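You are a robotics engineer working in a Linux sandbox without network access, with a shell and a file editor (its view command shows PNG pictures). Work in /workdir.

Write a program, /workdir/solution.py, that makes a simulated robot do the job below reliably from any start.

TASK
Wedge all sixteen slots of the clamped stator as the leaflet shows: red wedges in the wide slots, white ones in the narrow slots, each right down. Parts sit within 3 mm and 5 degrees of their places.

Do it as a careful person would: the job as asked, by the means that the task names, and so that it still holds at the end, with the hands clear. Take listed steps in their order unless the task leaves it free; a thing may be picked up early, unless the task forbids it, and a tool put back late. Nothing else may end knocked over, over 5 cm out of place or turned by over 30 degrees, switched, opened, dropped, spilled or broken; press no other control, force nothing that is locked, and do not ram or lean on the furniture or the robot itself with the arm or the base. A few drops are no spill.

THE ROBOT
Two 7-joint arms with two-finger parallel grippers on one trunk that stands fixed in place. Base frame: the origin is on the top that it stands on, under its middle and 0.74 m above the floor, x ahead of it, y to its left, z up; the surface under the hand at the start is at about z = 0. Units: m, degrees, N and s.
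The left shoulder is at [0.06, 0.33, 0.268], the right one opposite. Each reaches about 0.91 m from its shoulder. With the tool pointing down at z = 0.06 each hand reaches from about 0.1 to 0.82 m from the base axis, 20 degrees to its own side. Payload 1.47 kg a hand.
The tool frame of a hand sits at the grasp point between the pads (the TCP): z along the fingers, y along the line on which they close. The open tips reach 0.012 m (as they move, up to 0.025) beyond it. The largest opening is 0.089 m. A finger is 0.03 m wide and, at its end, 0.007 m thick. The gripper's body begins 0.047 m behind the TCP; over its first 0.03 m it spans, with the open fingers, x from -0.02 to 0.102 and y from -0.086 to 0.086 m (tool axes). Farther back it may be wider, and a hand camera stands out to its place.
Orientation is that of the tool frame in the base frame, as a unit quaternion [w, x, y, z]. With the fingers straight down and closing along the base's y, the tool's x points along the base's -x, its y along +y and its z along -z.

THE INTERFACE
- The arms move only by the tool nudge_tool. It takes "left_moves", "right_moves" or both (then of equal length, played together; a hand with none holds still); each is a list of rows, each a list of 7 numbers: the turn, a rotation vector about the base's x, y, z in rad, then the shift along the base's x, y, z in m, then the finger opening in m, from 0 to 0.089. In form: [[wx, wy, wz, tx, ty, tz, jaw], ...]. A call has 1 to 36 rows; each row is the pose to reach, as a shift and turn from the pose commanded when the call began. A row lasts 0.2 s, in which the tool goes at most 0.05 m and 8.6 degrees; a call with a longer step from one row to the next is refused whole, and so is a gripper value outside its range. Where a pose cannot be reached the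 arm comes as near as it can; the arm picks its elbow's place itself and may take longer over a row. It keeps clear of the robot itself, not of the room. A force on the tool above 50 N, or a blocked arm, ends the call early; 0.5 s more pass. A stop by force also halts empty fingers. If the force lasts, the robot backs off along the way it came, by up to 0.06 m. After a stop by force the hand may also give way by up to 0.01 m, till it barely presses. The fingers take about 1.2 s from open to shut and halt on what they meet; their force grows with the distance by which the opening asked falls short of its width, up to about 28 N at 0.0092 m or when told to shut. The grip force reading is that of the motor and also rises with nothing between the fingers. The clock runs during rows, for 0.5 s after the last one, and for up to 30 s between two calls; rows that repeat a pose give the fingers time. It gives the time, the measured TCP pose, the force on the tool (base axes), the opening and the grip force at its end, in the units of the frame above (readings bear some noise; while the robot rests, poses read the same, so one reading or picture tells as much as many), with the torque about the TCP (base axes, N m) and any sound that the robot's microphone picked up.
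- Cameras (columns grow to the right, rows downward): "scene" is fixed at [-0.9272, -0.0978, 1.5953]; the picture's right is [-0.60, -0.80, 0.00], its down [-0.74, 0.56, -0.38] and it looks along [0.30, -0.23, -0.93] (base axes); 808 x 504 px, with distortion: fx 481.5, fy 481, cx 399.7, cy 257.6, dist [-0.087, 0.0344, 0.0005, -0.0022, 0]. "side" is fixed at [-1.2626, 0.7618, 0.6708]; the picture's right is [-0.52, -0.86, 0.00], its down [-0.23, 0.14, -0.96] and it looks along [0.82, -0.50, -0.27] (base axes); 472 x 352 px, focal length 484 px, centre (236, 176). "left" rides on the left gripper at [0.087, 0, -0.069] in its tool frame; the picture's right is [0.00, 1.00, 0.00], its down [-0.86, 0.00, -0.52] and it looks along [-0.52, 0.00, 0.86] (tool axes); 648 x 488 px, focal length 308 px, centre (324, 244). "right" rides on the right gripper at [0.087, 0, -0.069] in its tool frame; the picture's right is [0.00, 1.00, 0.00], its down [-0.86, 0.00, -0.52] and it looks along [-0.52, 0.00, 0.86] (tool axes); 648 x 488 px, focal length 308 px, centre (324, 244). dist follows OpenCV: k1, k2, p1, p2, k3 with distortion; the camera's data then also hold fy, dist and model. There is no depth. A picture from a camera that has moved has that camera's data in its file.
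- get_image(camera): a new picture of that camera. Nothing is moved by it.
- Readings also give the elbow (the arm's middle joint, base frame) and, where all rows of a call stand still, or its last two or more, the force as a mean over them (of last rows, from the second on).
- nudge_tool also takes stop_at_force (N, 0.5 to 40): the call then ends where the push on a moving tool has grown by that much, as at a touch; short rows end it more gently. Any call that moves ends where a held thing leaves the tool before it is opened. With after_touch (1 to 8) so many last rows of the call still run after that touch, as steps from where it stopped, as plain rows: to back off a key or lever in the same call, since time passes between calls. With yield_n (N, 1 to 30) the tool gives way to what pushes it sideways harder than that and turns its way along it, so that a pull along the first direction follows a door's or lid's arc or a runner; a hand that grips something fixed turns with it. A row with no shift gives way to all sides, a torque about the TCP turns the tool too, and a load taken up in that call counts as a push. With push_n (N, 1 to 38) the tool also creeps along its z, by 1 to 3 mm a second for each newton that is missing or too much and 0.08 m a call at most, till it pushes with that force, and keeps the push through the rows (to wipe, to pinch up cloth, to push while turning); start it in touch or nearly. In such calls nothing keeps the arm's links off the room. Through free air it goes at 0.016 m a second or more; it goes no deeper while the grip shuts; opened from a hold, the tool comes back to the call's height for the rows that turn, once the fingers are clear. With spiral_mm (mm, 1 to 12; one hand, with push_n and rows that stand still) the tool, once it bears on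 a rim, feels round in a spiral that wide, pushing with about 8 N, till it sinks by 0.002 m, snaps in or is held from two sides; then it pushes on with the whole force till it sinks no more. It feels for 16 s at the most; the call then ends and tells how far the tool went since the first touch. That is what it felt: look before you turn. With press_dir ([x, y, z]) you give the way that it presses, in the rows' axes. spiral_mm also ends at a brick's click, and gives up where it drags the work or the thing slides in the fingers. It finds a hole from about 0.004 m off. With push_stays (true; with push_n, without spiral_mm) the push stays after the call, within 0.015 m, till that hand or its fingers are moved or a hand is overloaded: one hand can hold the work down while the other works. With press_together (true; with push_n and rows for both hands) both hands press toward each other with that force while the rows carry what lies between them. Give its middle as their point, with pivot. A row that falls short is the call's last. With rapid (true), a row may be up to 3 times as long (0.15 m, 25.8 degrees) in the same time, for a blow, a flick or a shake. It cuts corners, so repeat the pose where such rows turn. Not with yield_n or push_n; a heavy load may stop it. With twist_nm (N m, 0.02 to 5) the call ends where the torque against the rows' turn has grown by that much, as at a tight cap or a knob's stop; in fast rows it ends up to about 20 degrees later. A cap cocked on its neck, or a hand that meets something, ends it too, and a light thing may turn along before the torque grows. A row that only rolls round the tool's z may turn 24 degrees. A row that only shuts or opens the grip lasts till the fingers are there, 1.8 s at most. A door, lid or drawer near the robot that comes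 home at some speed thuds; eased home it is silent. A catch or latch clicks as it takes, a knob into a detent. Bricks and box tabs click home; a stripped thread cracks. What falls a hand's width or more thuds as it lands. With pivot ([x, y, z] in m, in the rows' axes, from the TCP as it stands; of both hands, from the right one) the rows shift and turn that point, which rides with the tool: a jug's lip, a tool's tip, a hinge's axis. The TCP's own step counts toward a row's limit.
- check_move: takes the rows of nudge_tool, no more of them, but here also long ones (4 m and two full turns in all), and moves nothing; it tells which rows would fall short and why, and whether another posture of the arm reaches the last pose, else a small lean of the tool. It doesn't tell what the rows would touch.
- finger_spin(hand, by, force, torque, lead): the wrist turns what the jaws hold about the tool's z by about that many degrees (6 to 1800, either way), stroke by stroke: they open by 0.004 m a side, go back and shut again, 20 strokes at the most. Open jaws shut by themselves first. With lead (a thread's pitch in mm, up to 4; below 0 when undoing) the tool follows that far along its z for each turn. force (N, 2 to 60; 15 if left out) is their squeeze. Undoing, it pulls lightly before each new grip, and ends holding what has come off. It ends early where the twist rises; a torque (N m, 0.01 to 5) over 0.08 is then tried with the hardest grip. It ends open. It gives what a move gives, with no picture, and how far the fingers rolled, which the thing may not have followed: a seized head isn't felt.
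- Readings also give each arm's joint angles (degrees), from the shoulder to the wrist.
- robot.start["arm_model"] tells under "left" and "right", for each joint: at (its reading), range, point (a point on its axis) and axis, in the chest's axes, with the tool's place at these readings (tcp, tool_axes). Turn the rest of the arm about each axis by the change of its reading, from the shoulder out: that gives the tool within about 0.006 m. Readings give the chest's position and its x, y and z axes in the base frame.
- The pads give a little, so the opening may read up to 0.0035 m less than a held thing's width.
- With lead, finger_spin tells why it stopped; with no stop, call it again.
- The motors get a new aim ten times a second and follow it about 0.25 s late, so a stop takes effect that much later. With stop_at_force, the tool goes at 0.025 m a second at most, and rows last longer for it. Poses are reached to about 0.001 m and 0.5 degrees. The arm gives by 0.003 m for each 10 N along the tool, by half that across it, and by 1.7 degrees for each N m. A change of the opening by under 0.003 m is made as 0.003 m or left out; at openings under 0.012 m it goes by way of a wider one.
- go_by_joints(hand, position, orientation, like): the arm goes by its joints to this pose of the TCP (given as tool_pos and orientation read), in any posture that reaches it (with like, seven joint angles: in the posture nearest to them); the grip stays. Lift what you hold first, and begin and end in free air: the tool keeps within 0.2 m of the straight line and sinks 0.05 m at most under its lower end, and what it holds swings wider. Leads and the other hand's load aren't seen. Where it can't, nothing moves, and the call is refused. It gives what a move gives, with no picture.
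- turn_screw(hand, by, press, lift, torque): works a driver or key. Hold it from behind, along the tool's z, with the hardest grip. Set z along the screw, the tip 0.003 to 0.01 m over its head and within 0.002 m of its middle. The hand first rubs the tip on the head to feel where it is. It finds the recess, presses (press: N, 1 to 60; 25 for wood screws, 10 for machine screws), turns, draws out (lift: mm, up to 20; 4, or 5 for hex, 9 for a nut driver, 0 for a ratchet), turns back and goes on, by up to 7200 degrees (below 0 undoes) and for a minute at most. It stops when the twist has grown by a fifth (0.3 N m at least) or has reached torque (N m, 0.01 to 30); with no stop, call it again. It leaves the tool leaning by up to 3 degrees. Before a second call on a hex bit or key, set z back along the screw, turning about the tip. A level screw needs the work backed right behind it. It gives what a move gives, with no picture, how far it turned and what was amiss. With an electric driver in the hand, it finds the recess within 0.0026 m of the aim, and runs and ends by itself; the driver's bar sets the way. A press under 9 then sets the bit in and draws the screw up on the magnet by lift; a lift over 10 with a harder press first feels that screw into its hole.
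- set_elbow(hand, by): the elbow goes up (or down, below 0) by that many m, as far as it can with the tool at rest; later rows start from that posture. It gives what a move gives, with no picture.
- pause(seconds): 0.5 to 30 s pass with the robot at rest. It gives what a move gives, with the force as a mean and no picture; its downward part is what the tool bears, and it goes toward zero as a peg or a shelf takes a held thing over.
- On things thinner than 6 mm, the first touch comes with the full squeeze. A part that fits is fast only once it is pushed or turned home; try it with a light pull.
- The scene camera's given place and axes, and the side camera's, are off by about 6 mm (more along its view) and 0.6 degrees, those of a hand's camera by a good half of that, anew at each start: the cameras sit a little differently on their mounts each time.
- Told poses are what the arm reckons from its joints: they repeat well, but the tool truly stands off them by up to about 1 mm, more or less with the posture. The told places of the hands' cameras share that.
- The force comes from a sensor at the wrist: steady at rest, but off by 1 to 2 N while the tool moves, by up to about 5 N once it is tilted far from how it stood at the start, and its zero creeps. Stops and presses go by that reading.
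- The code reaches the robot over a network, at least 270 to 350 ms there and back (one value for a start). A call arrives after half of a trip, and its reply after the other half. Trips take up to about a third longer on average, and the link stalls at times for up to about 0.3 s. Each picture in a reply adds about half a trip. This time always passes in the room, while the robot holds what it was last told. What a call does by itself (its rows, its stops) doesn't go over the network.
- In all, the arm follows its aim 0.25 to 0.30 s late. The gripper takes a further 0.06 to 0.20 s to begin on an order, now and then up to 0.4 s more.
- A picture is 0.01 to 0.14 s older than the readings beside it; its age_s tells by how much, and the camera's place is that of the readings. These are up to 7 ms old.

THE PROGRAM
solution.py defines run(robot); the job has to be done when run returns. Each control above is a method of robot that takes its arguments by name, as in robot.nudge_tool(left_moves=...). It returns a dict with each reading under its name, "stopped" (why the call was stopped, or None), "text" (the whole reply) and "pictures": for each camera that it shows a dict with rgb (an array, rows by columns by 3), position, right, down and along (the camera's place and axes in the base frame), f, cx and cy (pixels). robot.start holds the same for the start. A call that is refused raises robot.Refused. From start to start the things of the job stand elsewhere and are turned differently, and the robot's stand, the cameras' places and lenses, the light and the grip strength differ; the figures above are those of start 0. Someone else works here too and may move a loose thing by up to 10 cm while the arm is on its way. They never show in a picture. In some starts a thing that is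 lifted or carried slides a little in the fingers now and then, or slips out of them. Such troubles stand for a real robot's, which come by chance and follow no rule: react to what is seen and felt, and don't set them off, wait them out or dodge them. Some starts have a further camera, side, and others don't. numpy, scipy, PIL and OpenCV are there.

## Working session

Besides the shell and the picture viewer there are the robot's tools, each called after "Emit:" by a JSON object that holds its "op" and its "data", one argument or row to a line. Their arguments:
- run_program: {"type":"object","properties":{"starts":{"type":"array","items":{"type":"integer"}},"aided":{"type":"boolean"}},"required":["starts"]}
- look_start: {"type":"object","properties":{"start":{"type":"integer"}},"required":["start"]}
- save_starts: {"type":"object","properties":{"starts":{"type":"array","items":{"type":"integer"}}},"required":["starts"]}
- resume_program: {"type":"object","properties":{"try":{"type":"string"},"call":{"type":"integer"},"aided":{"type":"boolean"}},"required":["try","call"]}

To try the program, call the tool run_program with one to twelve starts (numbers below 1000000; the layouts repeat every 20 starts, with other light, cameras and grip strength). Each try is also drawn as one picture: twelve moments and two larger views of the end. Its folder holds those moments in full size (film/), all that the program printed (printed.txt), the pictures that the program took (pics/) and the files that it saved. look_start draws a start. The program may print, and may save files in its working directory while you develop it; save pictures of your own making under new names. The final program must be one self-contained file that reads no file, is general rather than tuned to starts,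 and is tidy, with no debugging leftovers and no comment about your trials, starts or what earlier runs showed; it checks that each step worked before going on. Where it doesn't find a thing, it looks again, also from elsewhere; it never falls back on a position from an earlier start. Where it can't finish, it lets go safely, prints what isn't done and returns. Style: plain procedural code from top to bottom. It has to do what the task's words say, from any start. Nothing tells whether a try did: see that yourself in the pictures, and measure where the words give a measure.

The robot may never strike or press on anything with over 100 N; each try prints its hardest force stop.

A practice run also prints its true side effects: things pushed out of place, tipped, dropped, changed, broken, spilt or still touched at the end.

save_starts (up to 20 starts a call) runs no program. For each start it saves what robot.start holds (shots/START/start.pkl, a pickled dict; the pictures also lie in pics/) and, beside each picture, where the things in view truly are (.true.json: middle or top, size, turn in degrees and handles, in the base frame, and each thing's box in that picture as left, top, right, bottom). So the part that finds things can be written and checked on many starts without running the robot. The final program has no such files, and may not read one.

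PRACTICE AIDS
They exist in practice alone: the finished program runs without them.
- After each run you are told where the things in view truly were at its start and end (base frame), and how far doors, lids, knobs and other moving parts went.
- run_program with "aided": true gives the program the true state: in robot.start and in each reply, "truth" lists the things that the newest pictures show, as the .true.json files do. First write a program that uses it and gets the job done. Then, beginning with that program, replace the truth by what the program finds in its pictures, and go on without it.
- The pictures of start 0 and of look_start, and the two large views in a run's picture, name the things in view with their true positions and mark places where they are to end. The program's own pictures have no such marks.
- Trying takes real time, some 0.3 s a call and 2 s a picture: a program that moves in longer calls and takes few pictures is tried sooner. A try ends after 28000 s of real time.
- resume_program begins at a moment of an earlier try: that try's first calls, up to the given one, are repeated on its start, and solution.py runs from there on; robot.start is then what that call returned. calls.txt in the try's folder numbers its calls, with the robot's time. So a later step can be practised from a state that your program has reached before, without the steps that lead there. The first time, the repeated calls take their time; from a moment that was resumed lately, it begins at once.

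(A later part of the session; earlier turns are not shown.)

Emit:
{"op": "run_program", "data": {
  "starts": [10,17,24,19],
  "aided": true
}}

```text
start 10: the program ran to its end; ended at 2403 s after 924 calls; force stops 0; side effects: none; picture: runs/019_start10/film.png
truly, at the start (base frame, m): narrow wedge middle [0.231, -0.288, 0.026], turned -75.0 degrees; narrow wedge middle [0.241, -0.325, 0.026], turned -75.0 degrees; narrow wedge middle [0.266, -0.279, 0.026], turned -75.0 degrees; narrow wedge middle [0.276, -0.316, 0.026], turned -75.0 degrees; narrow wedge middle [0.301, -0.27, 0.026], turned -75.0 degrees; narrow wedge middle [0.311, -0.306, 0.026], turned -75.0 degrees; wide wedge middle [0.371, 0.097, 0.026], turned -108.0 degrees; narrow wedge middle [0.335, -0.26, 0.026], turned -75.0 degrees; narrow wedge middle [0.345, -0.297, 0.026], turned -75.0 degrees; stator leaflet middle [0.577, -0.103, 0.133], turned -95.0 degrees; narrow wedge block middle [0.288, -0.293, 0.009], turned -75.0 degrees; wide wedge block middle [0.314, 0.095, 0.009], turned -108.0 degrees; spinner nut middle [0.302, 0.222, 0.012], turned -90.0 degrees; fan impeller middle [0.402, 0.315, 0.011], turned -90.0 degrees
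truly, at the end (base frame, m): wide wedge middle [0.288, -0.097, 0.052], turned -79.0 degrees; narrow wedge middle [0.269, -0.251, 0.002], turned -86.0 degrees; narrow wedge middle [0.294, -0.111, 0.052], turned -56.0 degrees; wide wedge middle [0.288, -0.083, 0.052], turned -101.0 degrees; narrow wedge middle [0.294, -0.069, 0.052], turned -124.0 degrees; narrow wedge middle [0.287, -0.294, 0.02], turned 150.0 degrees; wide wedge middle [0.318, -0.053, 0.052], turned 8.0 degrees; wide wedge middle [0.332, -0.053, 0.052], turned -11.0 degrees; narrow wedge middle [0.304, -0.059, 0.052], turned -142.0 degrees; narrow wedge middle [0.346, -0.059, 0.052], turned -34.0 degrees; wide wedge middle [0.197, -0.017, 0.002], turned 32.0 degrees; wide wedge middle [0.362, -0.083, 0.052], turned -77.0 degrees; narrow wedge middle [0.239, -0.096, 0.002], turned 18.0 degrees; narrow wedge middle [0.356, -0.069, 0.052], turned -57.0 degrees
Trouble: the left arm was stopped on its way (out of reach)
Trouble: the left arm was stopped on its way (out of reach)
Not done: 3 of the red wedges.
Not done: 3 of the white wedges.

start 17: the program ran to its end; ended at 2971 s after 1165 calls; force stops 0; side effects: none; picture: runs/019_start17/film.png
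truly, at the start (base frame, m): narrow wedge middle [0.337, -0.1, 0.026], turned -113.0 degrees; narrow wedge middle [0.323, -0.135, 0.026], turned -113.0 degrees; narrow wedge middle [0.371, -0.114, 0.026], turned -113.0 degrees; narrow wedge middle [0.356, -0.149, 0.026], turned -113.0 degrees; wide wedge middle [0.241, 0.234, 0.026], turned -60.0 degrees; wide wedge middle [0.26, 0.201, 0.026], turned -60.0 degrees; narrow wedge middle [0.404, -0.128, 0.026], turned -113.0 degrees; narrow wedge middle [0.389, -0.163, 0.026], turned -113.0 degrees; wide wedge middle [0.272, 0.252, 0.026], turned -60.0 degrees; wide wedge middle [0.291, 0.219, 0.026], turned -60.0 degrees; narrow wedge middle [0.437, -0.142, 0.026], turned -113.0 degrees; narrow wedge middle [0.422, -0.177, 0.026], turned -113.0 degrees; stator leaflet middle [0.585, 0.052, 0.133], turned -88.0 degrees; wide wedge block middle [0.235, 0.208, 0.009], turned -60.0 degrees; spinner nut middle [0.302, 0.372, 0.012], turned -90.0 degrees; narrow wedge block middle [0.38, -0.139, 0.009], turned -113.0 degrees
truly, at the end (base frame, m): wide wedge middle [0.057, 0.246, 0.002], turned -114.0 degrees; wide wedge middle [0.225, 0.123, 0.003], turned 91.0 degrees; narrow wedge middle [0.294, 0.081, 0.052], turned -124.0 degrees; narrow wedge middle [0.388, -0.146, 0.02], turned 145.0 degrees; wide wedge middle [0.288, 0.053, 0.052], turned 101.0 degrees; wide wedge middle [0.318, 0.097, 0.052], turned 11.0 degrees; narrow wedge middle [0.304, 0.091, 0.052], turned -146.0 degrees; narrow wedge middle [0.294, 0.039, 0.052], turned -56.0 degrees; wide wedge middle [0.288, 0.067, 0.052], turned -101.0 degrees; wide wedge middle [0.247, 0.119, 0.001], turned 7.0 degrees; narrow wedge middle [0.373, -0.135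, 0.02], turned 153.0 degrees; narrow wedge middle [0.384, -0.139, 0.02], turned -35.0 degrees; wide wedge middle [0.332, 0.096, 0.052], turned -11.0 degrees; wide wedge middle [0.362, 0.067, 0.052], turned -78.0 degrees; narrow wedge middle [0.356, 0.081, 0.052], turned -56.0 degrees; narrow wedge middle [0.346, 0.091, 0.052], turned -35.0 degrees
Trouble: the right arm was stopped on its way (out of reach)
Trouble: the right arm was stopped on its way (out of reach)
Not done: 3 of the red wedges.
Not done: 3 of the white wedges.

start 24: the program ran to its end; ended at 3353 s after 1280 calls; force stops 0; side effects: none; picture: runs/019_start24/film.png
truly, at the start (base frame, m): wide wedge middle [0.169, 0.303, 0.026], turned -117.0 degrees; wide wedge middle [0.151, 0.269, 0.026], turned -117.0 degrees; narrow wedge middle [0.141, -0.1, 0.026], turned -117.0 degrees; narrow wedge middle [0.123, -0.134, 0.026], turned -117.0 degrees; wide wedge middle [0.201, 0.287, 0.026], turned -117.0 degrees; wide wedge middle [0.183, 0.253, 0.026], turned -117.0 degrees; narrow wedge middle [0.173, -0.117, 0.026], turned -117.0 degrees; narrow wedge middle [0.156, -0.151, 0.026], turned -117.0 degrees; wide wedge middle [0.233, 0.27, 0.026], turned -117.0 degrees; wide wedge middle [0.215, 0.236, 0.026], turned -117.0 degrees; narrow wedge middle [0.205, -0.133, 0.026], turned -117.0 degrees; narrow wedge middle [0.188, -0.167, 0.026], turned -117.0 degrees; wide wedge middle [0.265, 0.254, 0.026], turned -117.0 degrees; wide wedge middle [0.247, 0.22, 0.026], turned -117.0 degrees; narrow wedge middle [0.237, -0.149, 0.026], turned -117.0 degrees; narrow wedge middle [0.22, -0.183, 0.026], turned -117.0 degrees
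truly, at the end (base frame, m): wide wedge middle [0.188, 0.053, 0.052], turned -79.0 degrees; wide wedge middle [0.223, 0.181, 0.003], turned -90.0 degrees; narrow wedge middle [0.204, 0.091, 0.052], turned -147.0 degrees; narrow wedge middle [0.204, 0.029, 0.052], turned 146.0 degrees; wide wedge middle [0.553, -0.268, 0.002], turned -50.0 degrees; wide wedge middle [0.189, 0.067, 0.052], turned -101.0 degrees; narrow wedge middle [0.194, 0.081, 0.052], turned -123.0 degrees; narrow wedge middle [0.278, 0.43, 0.003], turned -5.0 degrees; wide wedge middle [0.232, 0.097, 0.052], turned -11.0 degrees; wide wedge middle [0.218, 0.097, 0.052], turned 9.0 degrees; narrow wedge middle [0.246, 0.091, 0.052], turned -33.0 degrees; narrow wedge middle [0.194, 0.039, 0.052], turned -55.0 degrees; wide wedge middle [0.262, 0.067, 0.052], turned -79.0 degrees; wide wedge middle [0.242, 0.184, 0.002], turned -140.0 degrees; narrow wedge middle [0.256, 0.081, 0.052], turned -55.0 degrees; narrow wedge middle [0.238, 0.065, 0.029], turned -164.0 degrees
Trouble: the right arm was stopped on its way (out of reach)
Trouble: the right arm was stopped on its way (out of reach)
Trouble: the right arm was stopped on its way (out of reach)
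Trouble: the right arm was stopped on its way (out of reach)
Trouble: the right arm was stopped on its way (out of reach)
Trouble: the right arm was stopped on its way (out of reach)
Not done: 3 of the red wedges.
Not done: 2 of the white wedges.

start 19: the program ran to its end; ended at 3185 s after 1211 calls; force stops 0; side effects: none; picture: runs/019_start19/film.png
truly, at the start (base frame, m): wide wedge middle [0.223, 0.139, 0.026], turned -91.0 degrees; wide wedge middle [0.222, 0.101, 0.026], turned -91.0 degrees; wide wedge middle [0.259, 0.138, 0.026], turned -91.0 degrees; wide wedge middle [0.258, 0.1, 0.026], turned -91.0 degrees; wide wedge middle [0.295, 0.137, 0.026], turned -91.0 degrees; wide wedge middle [0.294, 0.099, 0.026], turned -91.0 degrees; narrow wedge middle [0.257, -0.204, 0.026], turned -87.0 degrees; narrow wedge middle [0.259, -0.242, 0.026], turned -87.0 degrees; wide wedge middle [0.331, 0.136, 0.026], turned -91.0 degrees; wide wedge middle [0.33, 0.098, 0.026], turned -91.0 degrees; narrow wedge middle [0.293, -0.202, 0.026], turned -87.0 degrees; narrow wedge middle [0.295, -0.24, 0.026], turned -87.0 degrees; stator leaflet middle [0.512, -0.036, 0.133], turned -77.0 degrees; narrow wedge block middle [0.24, -0.224, 0.009], turned -87.0 degrees; wide wedge block middle [0.276, 0.119, 0.009], turned -91.0 degrees; spinner nut middle [0.252, 0.272, 0.012], turned -90.0 degrees
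truly, at the end (base frame, m): wide wedge middle [0.286, -0.037, 0.03], turned -157.0 degrees; wide wedge middle [0.238, -0.032, 0.052], turned -101.0 degrees; narrow wedge middle [0.244, -0.061, 0.052], turned -56.0 degrees; narrow wedge middle [0.254, -0.071, 0.052], turned -34.0 degrees; wide wedge middle [0.239, -0.047, 0.052], turned -78.0 degrees; wide wedge middle [0.277, 0.119, 0.02], turned -150.0 degrees; narrow wedge middle [0.272, -0.026, 0.033], turned -97.0 degrees; narrow wedge middle [0.244, -0.019, 0.052], turned -123.0 degrees; wide wedge middle [0.267, -0.003, 0.052], turned 12.0 degrees; wide wedge middle [0.282, -0.003, 0.052], turned -11.0 degrees; narrow wedge middle [0.296, -0.009, 0.052], turned -34.0 degrees; narrow wedge middle [0.255, -0.009, 0.052], turned -146.0 degrees; wide wedge middle [0.297, 0.07, 0.002], turned -97.0 degrees; wide wedge middle [0.312, -0.032, 0.052], turned -79.0 degrees; narrow wedge middle [0.306, -0.019, 0.052], turned -56.0 degrees; narrow wedge middle [0.318, -0.108, 0.021], turned -46.0 degrees
Trouble: the right arm was stopped on its way (out of reach)
Trouble: the right arm was stopped on its way (out of reach)
Trouble: the right arm was stopped on its way (out of reach)
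Trouble: the wedge in slot 6 does not go right down
Trouble: the wedge in slot 6 does not go right down
Not done: 3 of the red wedges.
Not done: 2 of the white wedges.
```

```bash
cd /workdir; awk '/DROP/{c++} c==1' runs/019_start10/log.txt | sed 's/head pan, tilt: \[[^]]*\]//' | grep -vE "image|look_round|truth" | cut -c1-330 | head -70
```

```text
DROP red 0.14 [0.3667 0.0759 0.16  ]
       insert_wedge -> False
66 156.6 nudge r travel<take_wedge [0.3732, 0.0963, 0.0996] F [0.2, -0.1, 0.3] w 0.018 [23, 23, 32, 112, -16, 48, -7]  
68 160.4 nudge r take_wedge<wedge_slots [0.3731, 0.0959, 0.0618] F [0.6, 0.0, 0.1] w 0.018 [25, 27, 30, 113, -19, 44, -4]  
69 162.3 nudge r take_wedge<wedge_slots [0.373, 0.0959, 0.0619] F [0.4, -0.2, -0.1] w 0.0 [25, 27, 30, 113, -19, 44, -4]  
       take_wedge -> None
70 168.6 nudge r travel<filled_slots [0.3534, -0.1196, 0.1502] F [0.1, -0.2, -0.1] w 0.0888 [2, -5, 17, 137, 31, 65, -133]  
       filled_slots -> {0}
       spot [(0.57, [0.388, 0.064, 0.001, -0.435, -0.9, 0.0]), (0.56, [0.387, 0.063, 0.001, -0.433, -0.901, 0.0]), (0.32, [0.386, 0.076, 0.02, -0.531, -0.362, 0.766]), (0.27, [0.326, -0.116, 0.089, -0.358, 0.612, 0.705])]
       spot [(0.61, [0.387, 0.063, 0.001, 0.441, 0.897, 0.0]), (0.41, [0.384, 0.06, 0.012, -0.455, -0.775, 0.439])]
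       find_stray -> [0.3874 0.0633 0.0014 0.4412 0.8974 0.    ]
       spot [(0.58, [0.388, 0.064, 0.001, -0.432, -0.902, 0.0]), (0.58, [0.388, 0.064, 0.001, -0.439, -0.898, 0.0]), (0.32, [0.386, 0.076, 0.021, -0.497, -0.363, 0.788])]
       plan 2 [(array([ 0.3985,  0.059 , -0.4464]), np.float64(0.06199999999999999), np.float64(-0.005))] offset [array([-0.012,  0.   ])]
96 230.0 nudge r travel<fetch_stray [0.3984, 0.0588, 0.1601] F [0.2, -0.2, -0.2] w 0.062 [13, 15, 38, 112, -11, 55, -96]  
97 236.9 nudge r fetch_stray<wedge_slots [0.3988, 0.0598, 0.0209] F [0.0, -0.3, 0.8] w 0.062 [19, 31, 30, 116, -25, 38, -87] stopped in row 30 (right hand): the force on the tool changed by as much as was asked; the commanded pose now lies on the row's line, as far along as the tool g 
98 239.0 nudge r fetch_stray<wedge_slots [0.3993, 0.06, 0.0232] F [0.8, 0.1, 3.8] w 0.052 [19, 31, 30, 116, -25, 38, -87]  
99 241.1 nudge r fetch_stray<wedge_slots [0.3985, 0.0595, 0.0411] F [0.2, -0.1, 0.1] w 0.052 [18, 28, 31, 116, -23, 40, -89]  
100 243.8 nudge r fetch_stray<wedge_slots [0.3986, 0.0596, 0.1601] F [0.5, 0.0, -0.3] w 0.052 [13, 16, 38, 112, -12, 55, -96]  
       fetch_stray -> None
101 246.7 nudge r travel<lay_down [0.2143, -0.0271, 0.1598] F [0.5, -0.2, 0.0] w 0.052 [21, -26, 40, 148, 20, 54, -103]  
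102 247.8 nudge r lay_down<wedge_slots [0.2142, -0.0269, 0.1507] F [0.2, -0.4, 0.1] w 0.0288 [21, -24, 40, 149, 20, 52, -103] stopped in row 2 (right hand): the held thing left the tool; the commanded pose is now the measured one 
103 250.2 nudge r lay_down<wedge_slots [0.2137, -0.0273, 0.1558] F [0.0, -0.1, -0.3] w 0.0404 [21, -25, 40, 148, 20, 53, -103]  
104 252.5 nudge r lay_down<wedge_slots [0.2261, -0.0048, 0.1555] F [0.2, -0.4, 0.0] w 0.0404 [19, -19, 42, 144, 16, 51, -100]  
105 253.8 nudge r lay_down<wedge_slots [0.2265, -0.0054, 0.1601] F [0.4, -0.1, -0.4] w 0.0404 [19, -20, 42, 144, 17, 52, -100]  
       lay_down -> None
106 257.7 nudge r travel<filled_slots [0.3536, -0.1197, 0.1502] F [0.2, 0.0, -0.3] w 0.0888 [7, -5, 12, 137, 31, 64, -133]  
       filled_slots -> {0}
       spot [(0.7, [0.251, 0.057, 0.001, 0.997, -0.074, 0.0]), (0.7, [0.25, 0.057, 0.001, 0.997, -0.073, 0.0]), (0.25, [0.271, 0.06, 0.026, -0.044, 0.155, 0.987]), (0.25, [0.325, -0.115, 0.084, -0.403, 0.745, 0.531])]
       find_stray -> [ 0.2505  0.0566  0.0014  0.9973 -0.074   0.    ]
       spot [(0.69, [0.251, 0.057, 0.001, 0.997, -0.075, 0.0]), (0.69, [0.251, 0.057, 0.001, -0.997, 0.078, 0.0]), (0.69, [0.251, 0.057, 0.001, 0.997, -0.076, 0.0]), (0.26, [0.264, 0.062, 0.024, -0.299, 0.233, 0.925])]
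       plan 45 [(array([ 0.2169,  0.0592, -0.0753]), np.float64(0.01800000000000001), np.float64(-0.005))] offset [array([0.034, 0.   ])]
124 300.2 nudge r travel<fetch_stray [0.2165, 0.0592, 0.1597] F [0.6, -0.4, 0.1] w 0.018 [37, -5, 30, 133, 3, 50, -110]  
125 307.1 nudge r fetch_stray<wedge_slots [0.2163, 0.0597, 0.0255] F [0.0, -0.1, 0.5] w 0.018 [39, 15, 27, 139, -14, 28, -96] stopped in row 30 (right hand): the force on the tool changed by as much as was asked; the commanded pose now lies on the row's line, as far along as the tool g 
126 308.9 nudge r fetch_stray<wedge_slots [0.2164, 0.0596, 0.0256] F [0.5, -0.2, 0.0] w 0.0084 [39, 15, 27, 139, -14, 28, -96]  
127 311.1 nudge r fetch_stray<wedge_slots [0.2165, 0.0591, 0.0453] F [0.3, -0.2, -0.5] w 0.0084 [37, 11, 29, 139, -10, 31, -99]  
128 313.8 nudge r fetch_stray<wedge_slots [0.2167, 0.0592, 0.16] F [0.2, -0.1, -0.4] w 0.0084 [35, -5, 31, 133, 3, 50, -110]  
       fetch_stray -> None
129 316.7 nudge r travel<lay_down [0.1868, 0.008, 0.1599] F [0.5, -0.1, -0.2] w 0.0084 [33, -19, 35, 144, 13, 51, -61]  
130 323.4 nudge r lay_down<wedge_slots [0.1864, 0.0086, 0.0256] F [-0.1, -0.4, 0.7] w 0.0084 [30, 6, 37, 151, -9, 23, -43] stopped in row 29 (right hand): the force on the tool changed by as much as was asked; the commanded pose now lies on the row's line, as far along as the tool g 
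131 325.5 nudge r lay_down<wedge_slots [0.1869, 0.0083, 0.03] F [0.2, -0.4, -0.3] w 0.0204 [30, 5, 38, 151, -7, 24, -45]  
132 327.6 nudge r lay_down<wedge_slots [0.2083, 0.0211, 0.0301] F [0.3, -0.3, -0.3] w 0.0204 [29, 8, 35, 147, -11, 25, -44]  
133 329.5 nudge r lay_down<wedge_slots [0.2079, 0.0209, 0.1598] F [0.3, -0.1, -0.6] w 0.0204 [29, -14, 36, 141, 11, 51, -61]  
       lay_down -> None
134 334.2 nudge r travel<filled_slots [0.3528, -0.1195, 0.1498] F [0.6, -0.2, -0.3] w 0.0884 [22, -5, -1, 138, 30, 64, -132]  
       filled_slots -> {0}
       spot [(0.68, [0.205, -0.022, 0.001, -0.512, 0.859, 0.0]), (0.29, [0.206, 0.005, 0.021, 0.384, 0.453, 0.805]), (0.27, [0.325, -0.119, 0.089, -0.362, 0.589, 0.722])]
       find_stray -> [ 0.2046 -0.0215  0.0014 -0.5115  0.8593  0.    ]
       spot [(0.67, [0.204, -0.022, 0.001, 0.515, -0.857, 0.0]), (0.67, [0.204, -0.022, 0.001, 0.511, -0.859, 0.0]), (0.67, [0.204, -0.021, 0.001, -0.511, 0.86, 0.0])]
       plan 76 [(array([ 0.1952, -0.0064, -1.0302]), np.float64(0.01800000000000003), np.float64(-0.005))] offset [array([ 0.018, -0.   ])]
152 374.1 nudge r travel<fetch_stray [0.1955, -0.0065, 0.1603] F [0.3, -0.1, -0.3] w 0.0176 [44, -19, 22, 146, 9, 51, -60]  
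153 380.9 nudge r fetch_stray<wedge_slots [0.1954, -0.0063, 0.0254] F [0.0, 0.2, 0.8] w 0.0176 [41, 3, 24, 153, -4, 23, -50] stopped in row 30 (right hand): the force on the tool changed by as much as was asked; the commanded pose now lies on the row's line, as far along as the tool g 
154 382.8 nudge r fetch_stray<wedge_slots [0.1953, -0.0065, 0.0254] F [0.1, 0.0, -0.3] w 0.0 [41, 3, 24, 153, -4, 23, -50]  
155 384.9 nudge r fetch_stray<wedge_slots [0.1958, -0.0065, 0.0451] F [0.3, -0.1, -0.5] w 0.0 [41, 0, 25, 153, 0, 27, -54]  
156 387.6 nudge r fetch_stray<wedge_slots [0.1953, -0.0061, 0.1603] F [0.4, -0.1, -0.8] w 0.0 [43, -19, 23, 146, 9, 51, -61]  
       fetch_stray -> None
157 391.9 nudge r travel<filled_slots [0.3531, -0.1194, 0.1497] F [0.5, 0.1, -0.6] w 0.0888 [37, -5, -16, 138, 28, 63, -131]  
       filled_slots -> {0}
       spot [(0.71, [0.219, 0.05, 0.001, 0.509, -0.861, 0.0]), (0.71, [0.219, 0.05, 0.001, 0.509, -0.861, 0.0])]
       find_stray -> [ 0.2188  0.0498  0.0014  0.5089 -0.8608  0.    ]
       spot [(0.68, [0.22, 0.05, 0.001, 0.512, -0.859, 0.0]), (0.68, [0.22, 0.05, 0.001, 0.51, -0.86, 0.0]), (0.68, [0.219, 0.05, 0.001, -0.511, 0.859, 0.0])]
       plan 131 [(array([ 0.2103,  0.0651, -1.0328]), np.float64(0.018000000000000023), np.float64(-0.005))] offset [array([ 0.018, -0.   ])]
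175 432.6 nudge r travel<fetch_stray [0.2096, 0.0653, 0.1599] F [0.4, 0.3, -0.4] w 0.0176 [55, -3, 13, 133, 1, 50, -52]  
176 439.4 nudge r fetch_stray<wedge_slots [0.2106, 0.0656, 0.0255] F [0.0, -0.2, 0.3] w 0.0176 [60, 13, 8, 138, -4, 27, -48] stopped in row 30 (right hand): the force on the tool changed by as much as was asked; the commanded pose now lies on the row's line, as far along as the tool g 
177 441.5 nudge r fetch_stray<wedge_slots [0.2106, 0.0656, 0.0255] F [0.0, 0.3, -0.5] w 0.0084 [59, 13, 8, 138, -4, 27, -48]  
178 443.6 nudge r fetch_stray<wedge_slots [0.2106, 0.0651, 0.0452] F [0.4, 0.1, -0.5] w 0.0084 [59, 10, 9, 138, -3, 31, -49]  
179 446.3 nudge r fetch_stray<wedge_slots [0.2105, 0.0652, 0.16] F [0.0, 0.1, -0.4] w 0.0084 [58, -3, 10, 133, 1, 50, -52]  
180 450.4 nudge r travel<hand_over [0.3245, -0.0911, 0.3598] F [0.3, 0.1, -0.5] w 0.0084 [58, -23, -12, 117, -4, 85, -132]  
181 453.5 nudge r travel<hand_over [0.3803, -0.0004, 0.3598] F [0.2, -0.1, -0.3] w 0.0084 [51, -22, 8, 130, -44, 54, -99]  
182 456.9 go_by l swing<unpark<hand_over [0.134, 0.7538, 0.3999] F [0.0, 0.3, -0.4] w 0.0888 [-76, -7, -3, 97, 0, 90, -119]  
183 460.3 go_by l swing<unpark<hand_over [0.4896, 0.3304, 0.4002] F [0.3, 0.6, -0.4] w 0.0888 [-1, -7, 0, 97, 0, 90, -120]  
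```

```bash
cd /workdir && sed -n 1,330p main.py
```

```text
"""Wedge the sixteen slots of the clamped stator: the red wedges first, then the white ones."""
import cv2
import numpy as np
from scipy.optimize import least_squares
from scipy.spatial.transform import Rotation

# The parts (m). Slots count anticlockwise and come in pairs, wide and narrow by turns.
FACE_Z = 0.070
FLOOR_Z = 0.026
BORE = 0.03285
LIP = 0.03585
NECK = 0.00116
SLOT_RADIUS = 0.0372
SLOT_ANGLES = np.radians(11.25 + 22.5 * np.arange(16))
SLOT_COLOURS = ['red' if k % 4 in (0, 3) else 'white' for k in range(16)]
SLOT_HALF_WIDTH = {'red': 0.0043, 'white': 0.0031}
PLATE_HALF = np.array([0.072, 0.097])
PLATE_Z = 0.018
WINDING_Z = 0.082
WEDGE_LENGTH = 0.052
WEDGE_THICKNESS = 0.0028
WEDGE_WIDTH = {'red': 0.008, 'white': 0.006}
BLOCK_HALF = np.array([0.035, 0.070])
BLOCK_Z = 0.018
POCKETS = np.array([[x, y] for y in (-0.054, -0.018, 0.018, 0.054) for x in (-0.019, 0.019)])

# The hand and the heights of its TCP (m).
FINGER_REACH = 0.0245
OPEN, AJAR, SHUT = 0.089, 0.018, 0.0
BASE_ROOM = 0.14
TURNING_ROOM = 0.23
OWN_ROOM = 0.33
PARK_Z = 0.40
SURVEY_Z = 0.30
CARRY_Z = 0.160
PEEK_Z = 0.100
GRASP_Z = 0.062
END_GRIP = 0.018
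MEETING = np.array([0.38, 0.0, 0.36])
UP = np.array([0.0, 0.0, 1.0])

# A finger's underside: its half width, the distance out from its pad, and the height over its tip (m).
FINGER_SHAPE = ((0.015, 0.0, 0.0), (0.015, 0.007, 0.0), (0.015, 0.011, 0.012), (0.014, 0.016, 0.045),
                (0.012, 0.022, 0.052), (0.012, 0.030, 0.057), (0.012, 0.042, 0.059), (0.012, 0.053, 0.061))

# Where a wedge's tip feels for its slot: outward and sideways of where it is seen (mm).
SEARCH = ((0, 0), (0, 2), (0, -2), (1, 0), (-1, 0), (0, 4), (0, -4), (1, 2.5), (-1, 2.5), (1, -2.5), (-1, -2.5),
          (2, 0), (-2, 0), (0, 6.5), (0, -6.5))

# Layers of a picture, as weights on the logarithms of its red, green and blue.
LAYERS = {'blue': (0, 0, 1), 'warm': (1, 0, -1), 'copper': (1, -1, 0), 'ruby': (1, -2, 1)}
WEDGE_LAYER = {'red': 'ruby', 'white': 'blue'}


class Trouble(Exception):
    """A step has failed."""


# ---------------------------------------------------------------- geometry

def turn(angle):
    """The rotation by an angle about the vertical."""
    return Rotation.from_rotvec(angle * UP).as_matrix()


def attitude(angles):
    """The tool's axes: fingers down, then rolled, pitched about the closing line and yawed."""
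    return Rotation.from_euler('ZYX', angles).as_matrix() @ np.diag([-1.0, 1.0, -1.0])


def angles_of(rot, yaw):
    """The yaw, pitch and roll of the tool's axes, with the yaw within half a turn of a given one."""
    angles = Rotation.from_matrix(rot @ np.diag([-1.0, 1.0, -1.0])).as_euler('ZYX')
    angles[0] = yaw + (angles[0] - yaw + np.pi) % (2 * np.pi) - np.pi
    return angles


def at(point, z):
    return np.array([point[0], point[1], z])


def place(pose, xy, z):
    """Points given in the flat frame pose = (x, y, yaw), in the base frame at the height z."""
    xy = np.asarray(xy, float)
    c, s = np.cos(pose[2]), np.sin(pose[2])
    x, y = pose[0] + c * xy[..., 0] - s * xy[..., 1], pose[1] + s * xy[..., 0] + c * xy[..., 1]
    return np.stack([x, y, z + np.zeros_like(x)], -1)


def local(pose, points):
    """The flat coordinates of base-frame points in the frame pose = (x, y, yaw)."""
    return (np.asarray(points)[..., :2] - pose[:2]) @ turn(pose[2])[:2, :2]


def heading(angle):
    return np.array([np.cos(angle), np.sin(angle), 0.0])


def keep_off(point, centre, radius):
    """The point, pushed out to a flat distance from the centre if it is nearer than that."""
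    beyond = at(point - centre, 0.0)
    return point + beyond * max(radius / np.linalg.norm(beyond) - 1, 0)


def wrist_offset(arm, point, yaw):
    """How far a yaw is turned, from 0 to a full turn, from the way in which the arm reaches for the point."""
    return arm['side'] * (yaw - np.arctan2(*(point[:2] - arm['shoulder'][:2])[::-1])) % (2 * np.pi)


def wrist_yaw(arm, point, yaw):
    """This yaw, give or take full turns, as the wrist can reach it at the point."""
    return np.arctan2(*(point[:2] - arm['shoulder'][:2])[::-1]) + arm['side'] * wrist_offset(arm, point, yaw)


def handy_yaw(arm, yaw):
    """Of the two yaws that put the jaws on the same line, the one that suits this arm's wrist."""
    middle = arm['side'] * np.radians(60)
    return middle + (yaw - middle + np.pi / 2) % np.pi - np.pi / 2


# ---------------------------------------------------------------- moving

def read(arm, reply):
    name = arm['name']
    w, x, y, z = reply[name + '_orientation']
    arm['pos'] = np.array(reply[name + '_tool_pos'])
    arm['rot'] = Rotation.from_quat([x, y, z, w]).as_matrix()
    arm['width'] = reply[name + '_width']
    arm['force'] = np.array(reply[name + '_ft_force'])


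def new_arm(robot, name, side):
    shoulder = at(robot.start['arm_model'][name]['point'][0], 0.0)
    arm = {'name': name, 'side': side, 'shoulder': shoulder, 'other': shoulder * [1, -1, 1],
           'jaw': OPEN, 'parked': False, 'mount': np.zeros(6), 'colour': None, 'block': None,
           'pockets': list(range(8)), 'bumps': [], 'shifted': False, 'pocket': None, 'hang': None, 'offset': (0, 0)}
    read(arm, robot.start)
    arm['aim'], arm['angles'] = arm['pos'], angles_of(arm['rot'], 0.0)
    return arm


def finger_reach(opening):
    return FINGER_REACH - 0.011 * (opening / OPEN) ** 3


def holding(arm):
    return arm['jaw'] == SHUT and arm['width'] > 0.001


def move(robot, arm, *stops, step=0.04, rest=1, touch=None):
    """Go through the stops: each is a jaw opening, a point, or a point with the tool's angles.
    Gives why the hand was stopped, or None."""
    state, rows = np.array([*arm['aim'], *arm['angles'], arm['jaw']]), []
    for stop in stops:
        goal = np.array([*stop, *state[len(stop):]] if np.ndim(stop) else [*state[:6], stop])
        change = goal - state
        count = np.ceil(max(np.linalg.norm(change[:3]) / step, np.linalg.norm(change[3:6]) / np.radians(7.5),
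                            float(change[6] != 0)))
        rows += [state + change * k / count for k in np.arange(1, count + 1)] + [goal] * bool(count)
        state = goal
    rows += [state] * (rest - 1)
    options = {} if touch is None else {'stop_at_force': touch}
    while rows:
        batch = rows[:next((k for k, row in enumerate(rows[:36]) if np.abs(row[3:6] - arm['angles']).sum() > 2.9), 36)]
        back = attitude(arm['angles']).T
        moves = [[*Rotation.from_matrix(attitude(row[3:6]) @ back).as_rotvec(), *(row[:3] - arm['aim']), row[6]]
                 for row in batch]
        reply = robot.nudge_tool(**{arm['name'] + '_moves': np.array(moves).tolist()}, **options)
        read(arm, reply)
        arm['aim'], arm['angles'], arm['jaw'] = batch[-1][:3], batch[-1][3:6], batch[-1][6]
        if reply['stopped'] or np.linalg.norm(arm['pos'] - arm['aim']) > 0.008:
            arm['aim'], arm['angles'] = arm['pos'], angles_of(arm['rot'], arm['angles'][0])
            return reply['stopped'] or 'out of reach'
        rows = rows[len(batch):]
    if np.linalg.norm(arm['force']) < 2.0:
        arm['aim'] = arm['aim'] + 0.2 * (arm['pos'] - arm['aim'])
        arm['angles'] = arm['angles'] + 0.2 * (angles_of(arm['rot'], arm['angles'][0]) - arm['angles'])
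    return None


def travel(robot, arm, goal, angles, jaw=None, clear=CARRY_Z):
    """Rise to a clear height, go across and come down on the goal. Near the other arm's base the
    hand moves straight and does not turn."""
    height = max(clear, goal[2], arm['aim'][2])
    stops = [at(arm['aim'], height), arm['jaw'] if jaw is None else jaw]
    for end, turned in ((arm['aim'], arm['angles']), (goal, angles)):
        stops.append([*keep_off(at(end, height), arm['other'], TURNING_ROOM), *turned])
    loaded = holding(arm)
    stopped = move(robot, arm, *stops, at(goal, height), goal, rest=2)
    if stopped and loaded == holding(arm):
        raise Trouble(f"the {arm['name']} arm was stopped on its way ({stopped})")


def swing(robot, arm, *bearings):
    """Raise the hand and swing the arm, elbow up, through these bearings in degrees to its own side."""
    move(robot, arm, at(arm['aim'], PARK_Z))
    for bearing in bearings:
        angle = arm['side'] * np.radians(bearing)
        angles = np.array([angle + arm['side'] * np.radians(60), 0, 0])
        goal = at(arm['shoulder'] + 0.43 * heading(angle), PARK_Z)
        x, y, z, w = Rotation.from_matrix(attitude(angles)).as_quat()
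        try:
            read(arm, robot.go_by_joints(hand=arm['name'], position=goal.tolist(), orientation=[w, x, y, z],
                                         like=[-bearing, -10, 0, 105, 0, 85, -120]))
        except robot.Refused as refusal:
            raise Trouble(f"the {arm['name']} arm cannot swing round ({refusal})")
        arm['aim'], arm['angles'] = arm['pos'], angles_of(arm['rot'], angles[0])


def park(robot, arm):
    """Take the arm round to the back, where its shoulder leaves the other one most room."""
    if not arm['parked']:
        swing(robot, arm, 0, 80, 160)
        arm['parked'] = True


def unpark(robot, arm):
    """Bring the arm to the front in its roomiest posture, from the back or from wherever it has got to."""
    swing(robot, arm, *((80, 0) if arm['parked'] else (0,)))
    arm['parked'] = False


def take_over(robot, arms, arm, afresh=False):
    """Leave the bench to this arm, and put it first among the arms."""
    arms.sort(key=lambda other: other is not arm)
    park(robot, arms[1])
    if arm['parked'] or afresh:
        unpark(robot, arm)
        travel(robot, arm, at(arm['stator'], CARRY_Z + 0.02), (0, 0, 0))


# ---------------------------------------------------------------- pictures

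def remount(view, mount):
    """The view with the camera's shift and turn on its mount applied to its told pose."""
    axes = view['told_axes']
    return dict(view, pos=view['told_pos'] + axes @ mount[:3],
                axes=axes @ Rotation.from_rotvec(mount[3:]).as_matrix())


def project(view, points):
    seen = (np.asarray(points) - view['pos']) @ view['axes']
    return view['centre'] + view['f'] * seen[..., :2] / np.maximum(seen[..., 2:], 1e-3)


def sample(view, layer, points):
    """A layer of the view at points in the base frame; zero outside the picture."""
    pixels = project(view, points).astype(np.float32)
    count = pixels.size // 2
    grid = np.resize(pixels, (count // 1024 + 1, 1024, 2))
    depth = view[layer].shape[2:]
    values = cv2.remap(view[layer], grid, None, cv2.INTER_LINEAR)
    return values.reshape(-1, *depth)[:count].reshape(pixels.shape[:-1] + depth)


def finger_mask(view, arm):
    """One where the picture shows the room, zero where it shows the hand's own fingers."""
    free = np.ones(view['grey'].shape, np.uint8)
    half, tip = arm['width'] / 2, finger_reach(arm['width'])
    for sign in (-1, 1):
        for inner, outer, back, front in ((-0.002, 0.010, -0.045, tip + 0.003),
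                                          (0.0, 0.016, -0.045, tip - 0.018),
                                          (0.0, 0.040, -0.060, tip - 0.036)):
            box = [[x, sign * (half + y), z] for x in (-0.018, 0.018) for y in (inner, outer) for z in (back, front)]
            outline = cv2.convexHull(project(view, arm['pos'] + box @ arm['rot'].T).astype(np.int32))
            cv2.fillConvexPoly(free, outline, 0)
    free[[0, -1], :] = free[:, [0, -1]] = 0
    return free.astype(np.float32)


def make_view(picture, arm):
    rgb = picture['rgb']
    centre = np.array([picture['cx'], picture['cy']]) - 0.5
    if picture.get('dist') is not None:
        lens = np.array([[picture['f'], 0, centre[0]], [0, picture.get('fy', picture['f']), centre[1]], [0, 0, 1]])
        ideal = np.array([[picture['f'], 0, centre[0]], [0, picture['f'], centre[1]], [0, 0, 1]])
        rgb = cv2.undistort(rgb, lens, np.asarray(picture['dist'], float), None, ideal)
    soft = cv2.GaussianBlur(rgb.astype(np.float32), (0, 0), 0.7)
    logs = np.log(soft + 8)
    axes = np.stack([picture['right'], picture['down'], picture['along']], 1)
    view = {'told_pos': np.array(picture['position']), 'told_axes': Rotation.from_matrix(axes).as_matrix(),
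            'f': picture['f'], 'centre': centre, 'grey': np.sqrt(soft.mean(2)), 'colour': logs}
    for layer, weights in LAYERS.items():
        view[layer] = logs @ np.float32(weights)
    view = remount(view, arm['mount'])
    view['free'] = finger_mask(view, arm)
    return view


def look(robot, arm):
    return make_view(robot.get_image(camera=arm['name'])['pictures'][arm['name']], arm)


def ground(middle, half, pitch, z):
    """A level square grid of points; rows run along x, columns along y."""
    steps = np.arange(-round(half / pitch), round(half / pitch) + 1) * pitch
    x, y = np.meshgrid(middle[0] + steps, middle[1] + steps, indexing='ij')
    return np.stack([x, y, np.full_like(x, z)], -1)


def correlate(image, kernel):
    return cv2.filter2D(image.astype(np.float32), -1, kernel.astype(np.float32), borderType=cv2.BORDER_CONSTANT)


def find_edges(view, layer, points, normals, reach, least):
    """Near each point, the pixel where the layer rises most along the normal, the edge's normal
    in the picture, and a weight that is zero where no edge shows."""
    shifts = np.linspace(-reach, reach, 31)
    line = points[:, None] + shifts[:, None] * normals[:, None]
    span = 0.8 * np.linalg.norm(points - view['pos'], axis=1)[:, None, None] / view['f'] * normals[:, None]
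    rise = sample(view, layer, line + span) - sample(view, layer, line - span)
    rise = np.linalg.norm(rise, axis=2) if rise.ndim == 3 else rise
    best, where = rise.max(1), rise.argmax(1)
    crest = np.clip(rise - 0.7 * best[:, None], 0, None) + 1e-12
    found = points + (crest @ shifts / crest.sum(1))[:, None] * normals
    along = project(view, points + 1e-4 * np.cross(normals, UP)) - project(view, points)
    across = along[:, ::-1] * [-1, 1] / np.linalg.norm(along, axis=1)[:, None]
    visible = sample(view, 'free', line).min(1) > 0.99
    weights = visible * (best > least) * (where > 0) * (where < 30) * np.clip(best / (5 * least), 0, 1)
    return project(view, found), across, weights, visible


def fit_outline(view, layer, outline, pose, reaches, least, loose, within=0.9):
    """Fit pose = (x, y, yaw, z) so that the outline lies on the picture's edges; only the entries
    listed in loose change. Gives the pose, the share of the outline that fits, and those edges."""
    pose = np.array(pose, float)
    for reach in reaches:
        points = place(pose, outline[:, :2], pose[3] + outline[:, 2])
        normals = place([0, 0, pose[2]], outline[:, 3:5], 0.0)
        pixels, across, weights, visible = find_edges(view, layer, points, normals, reach, least)
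```

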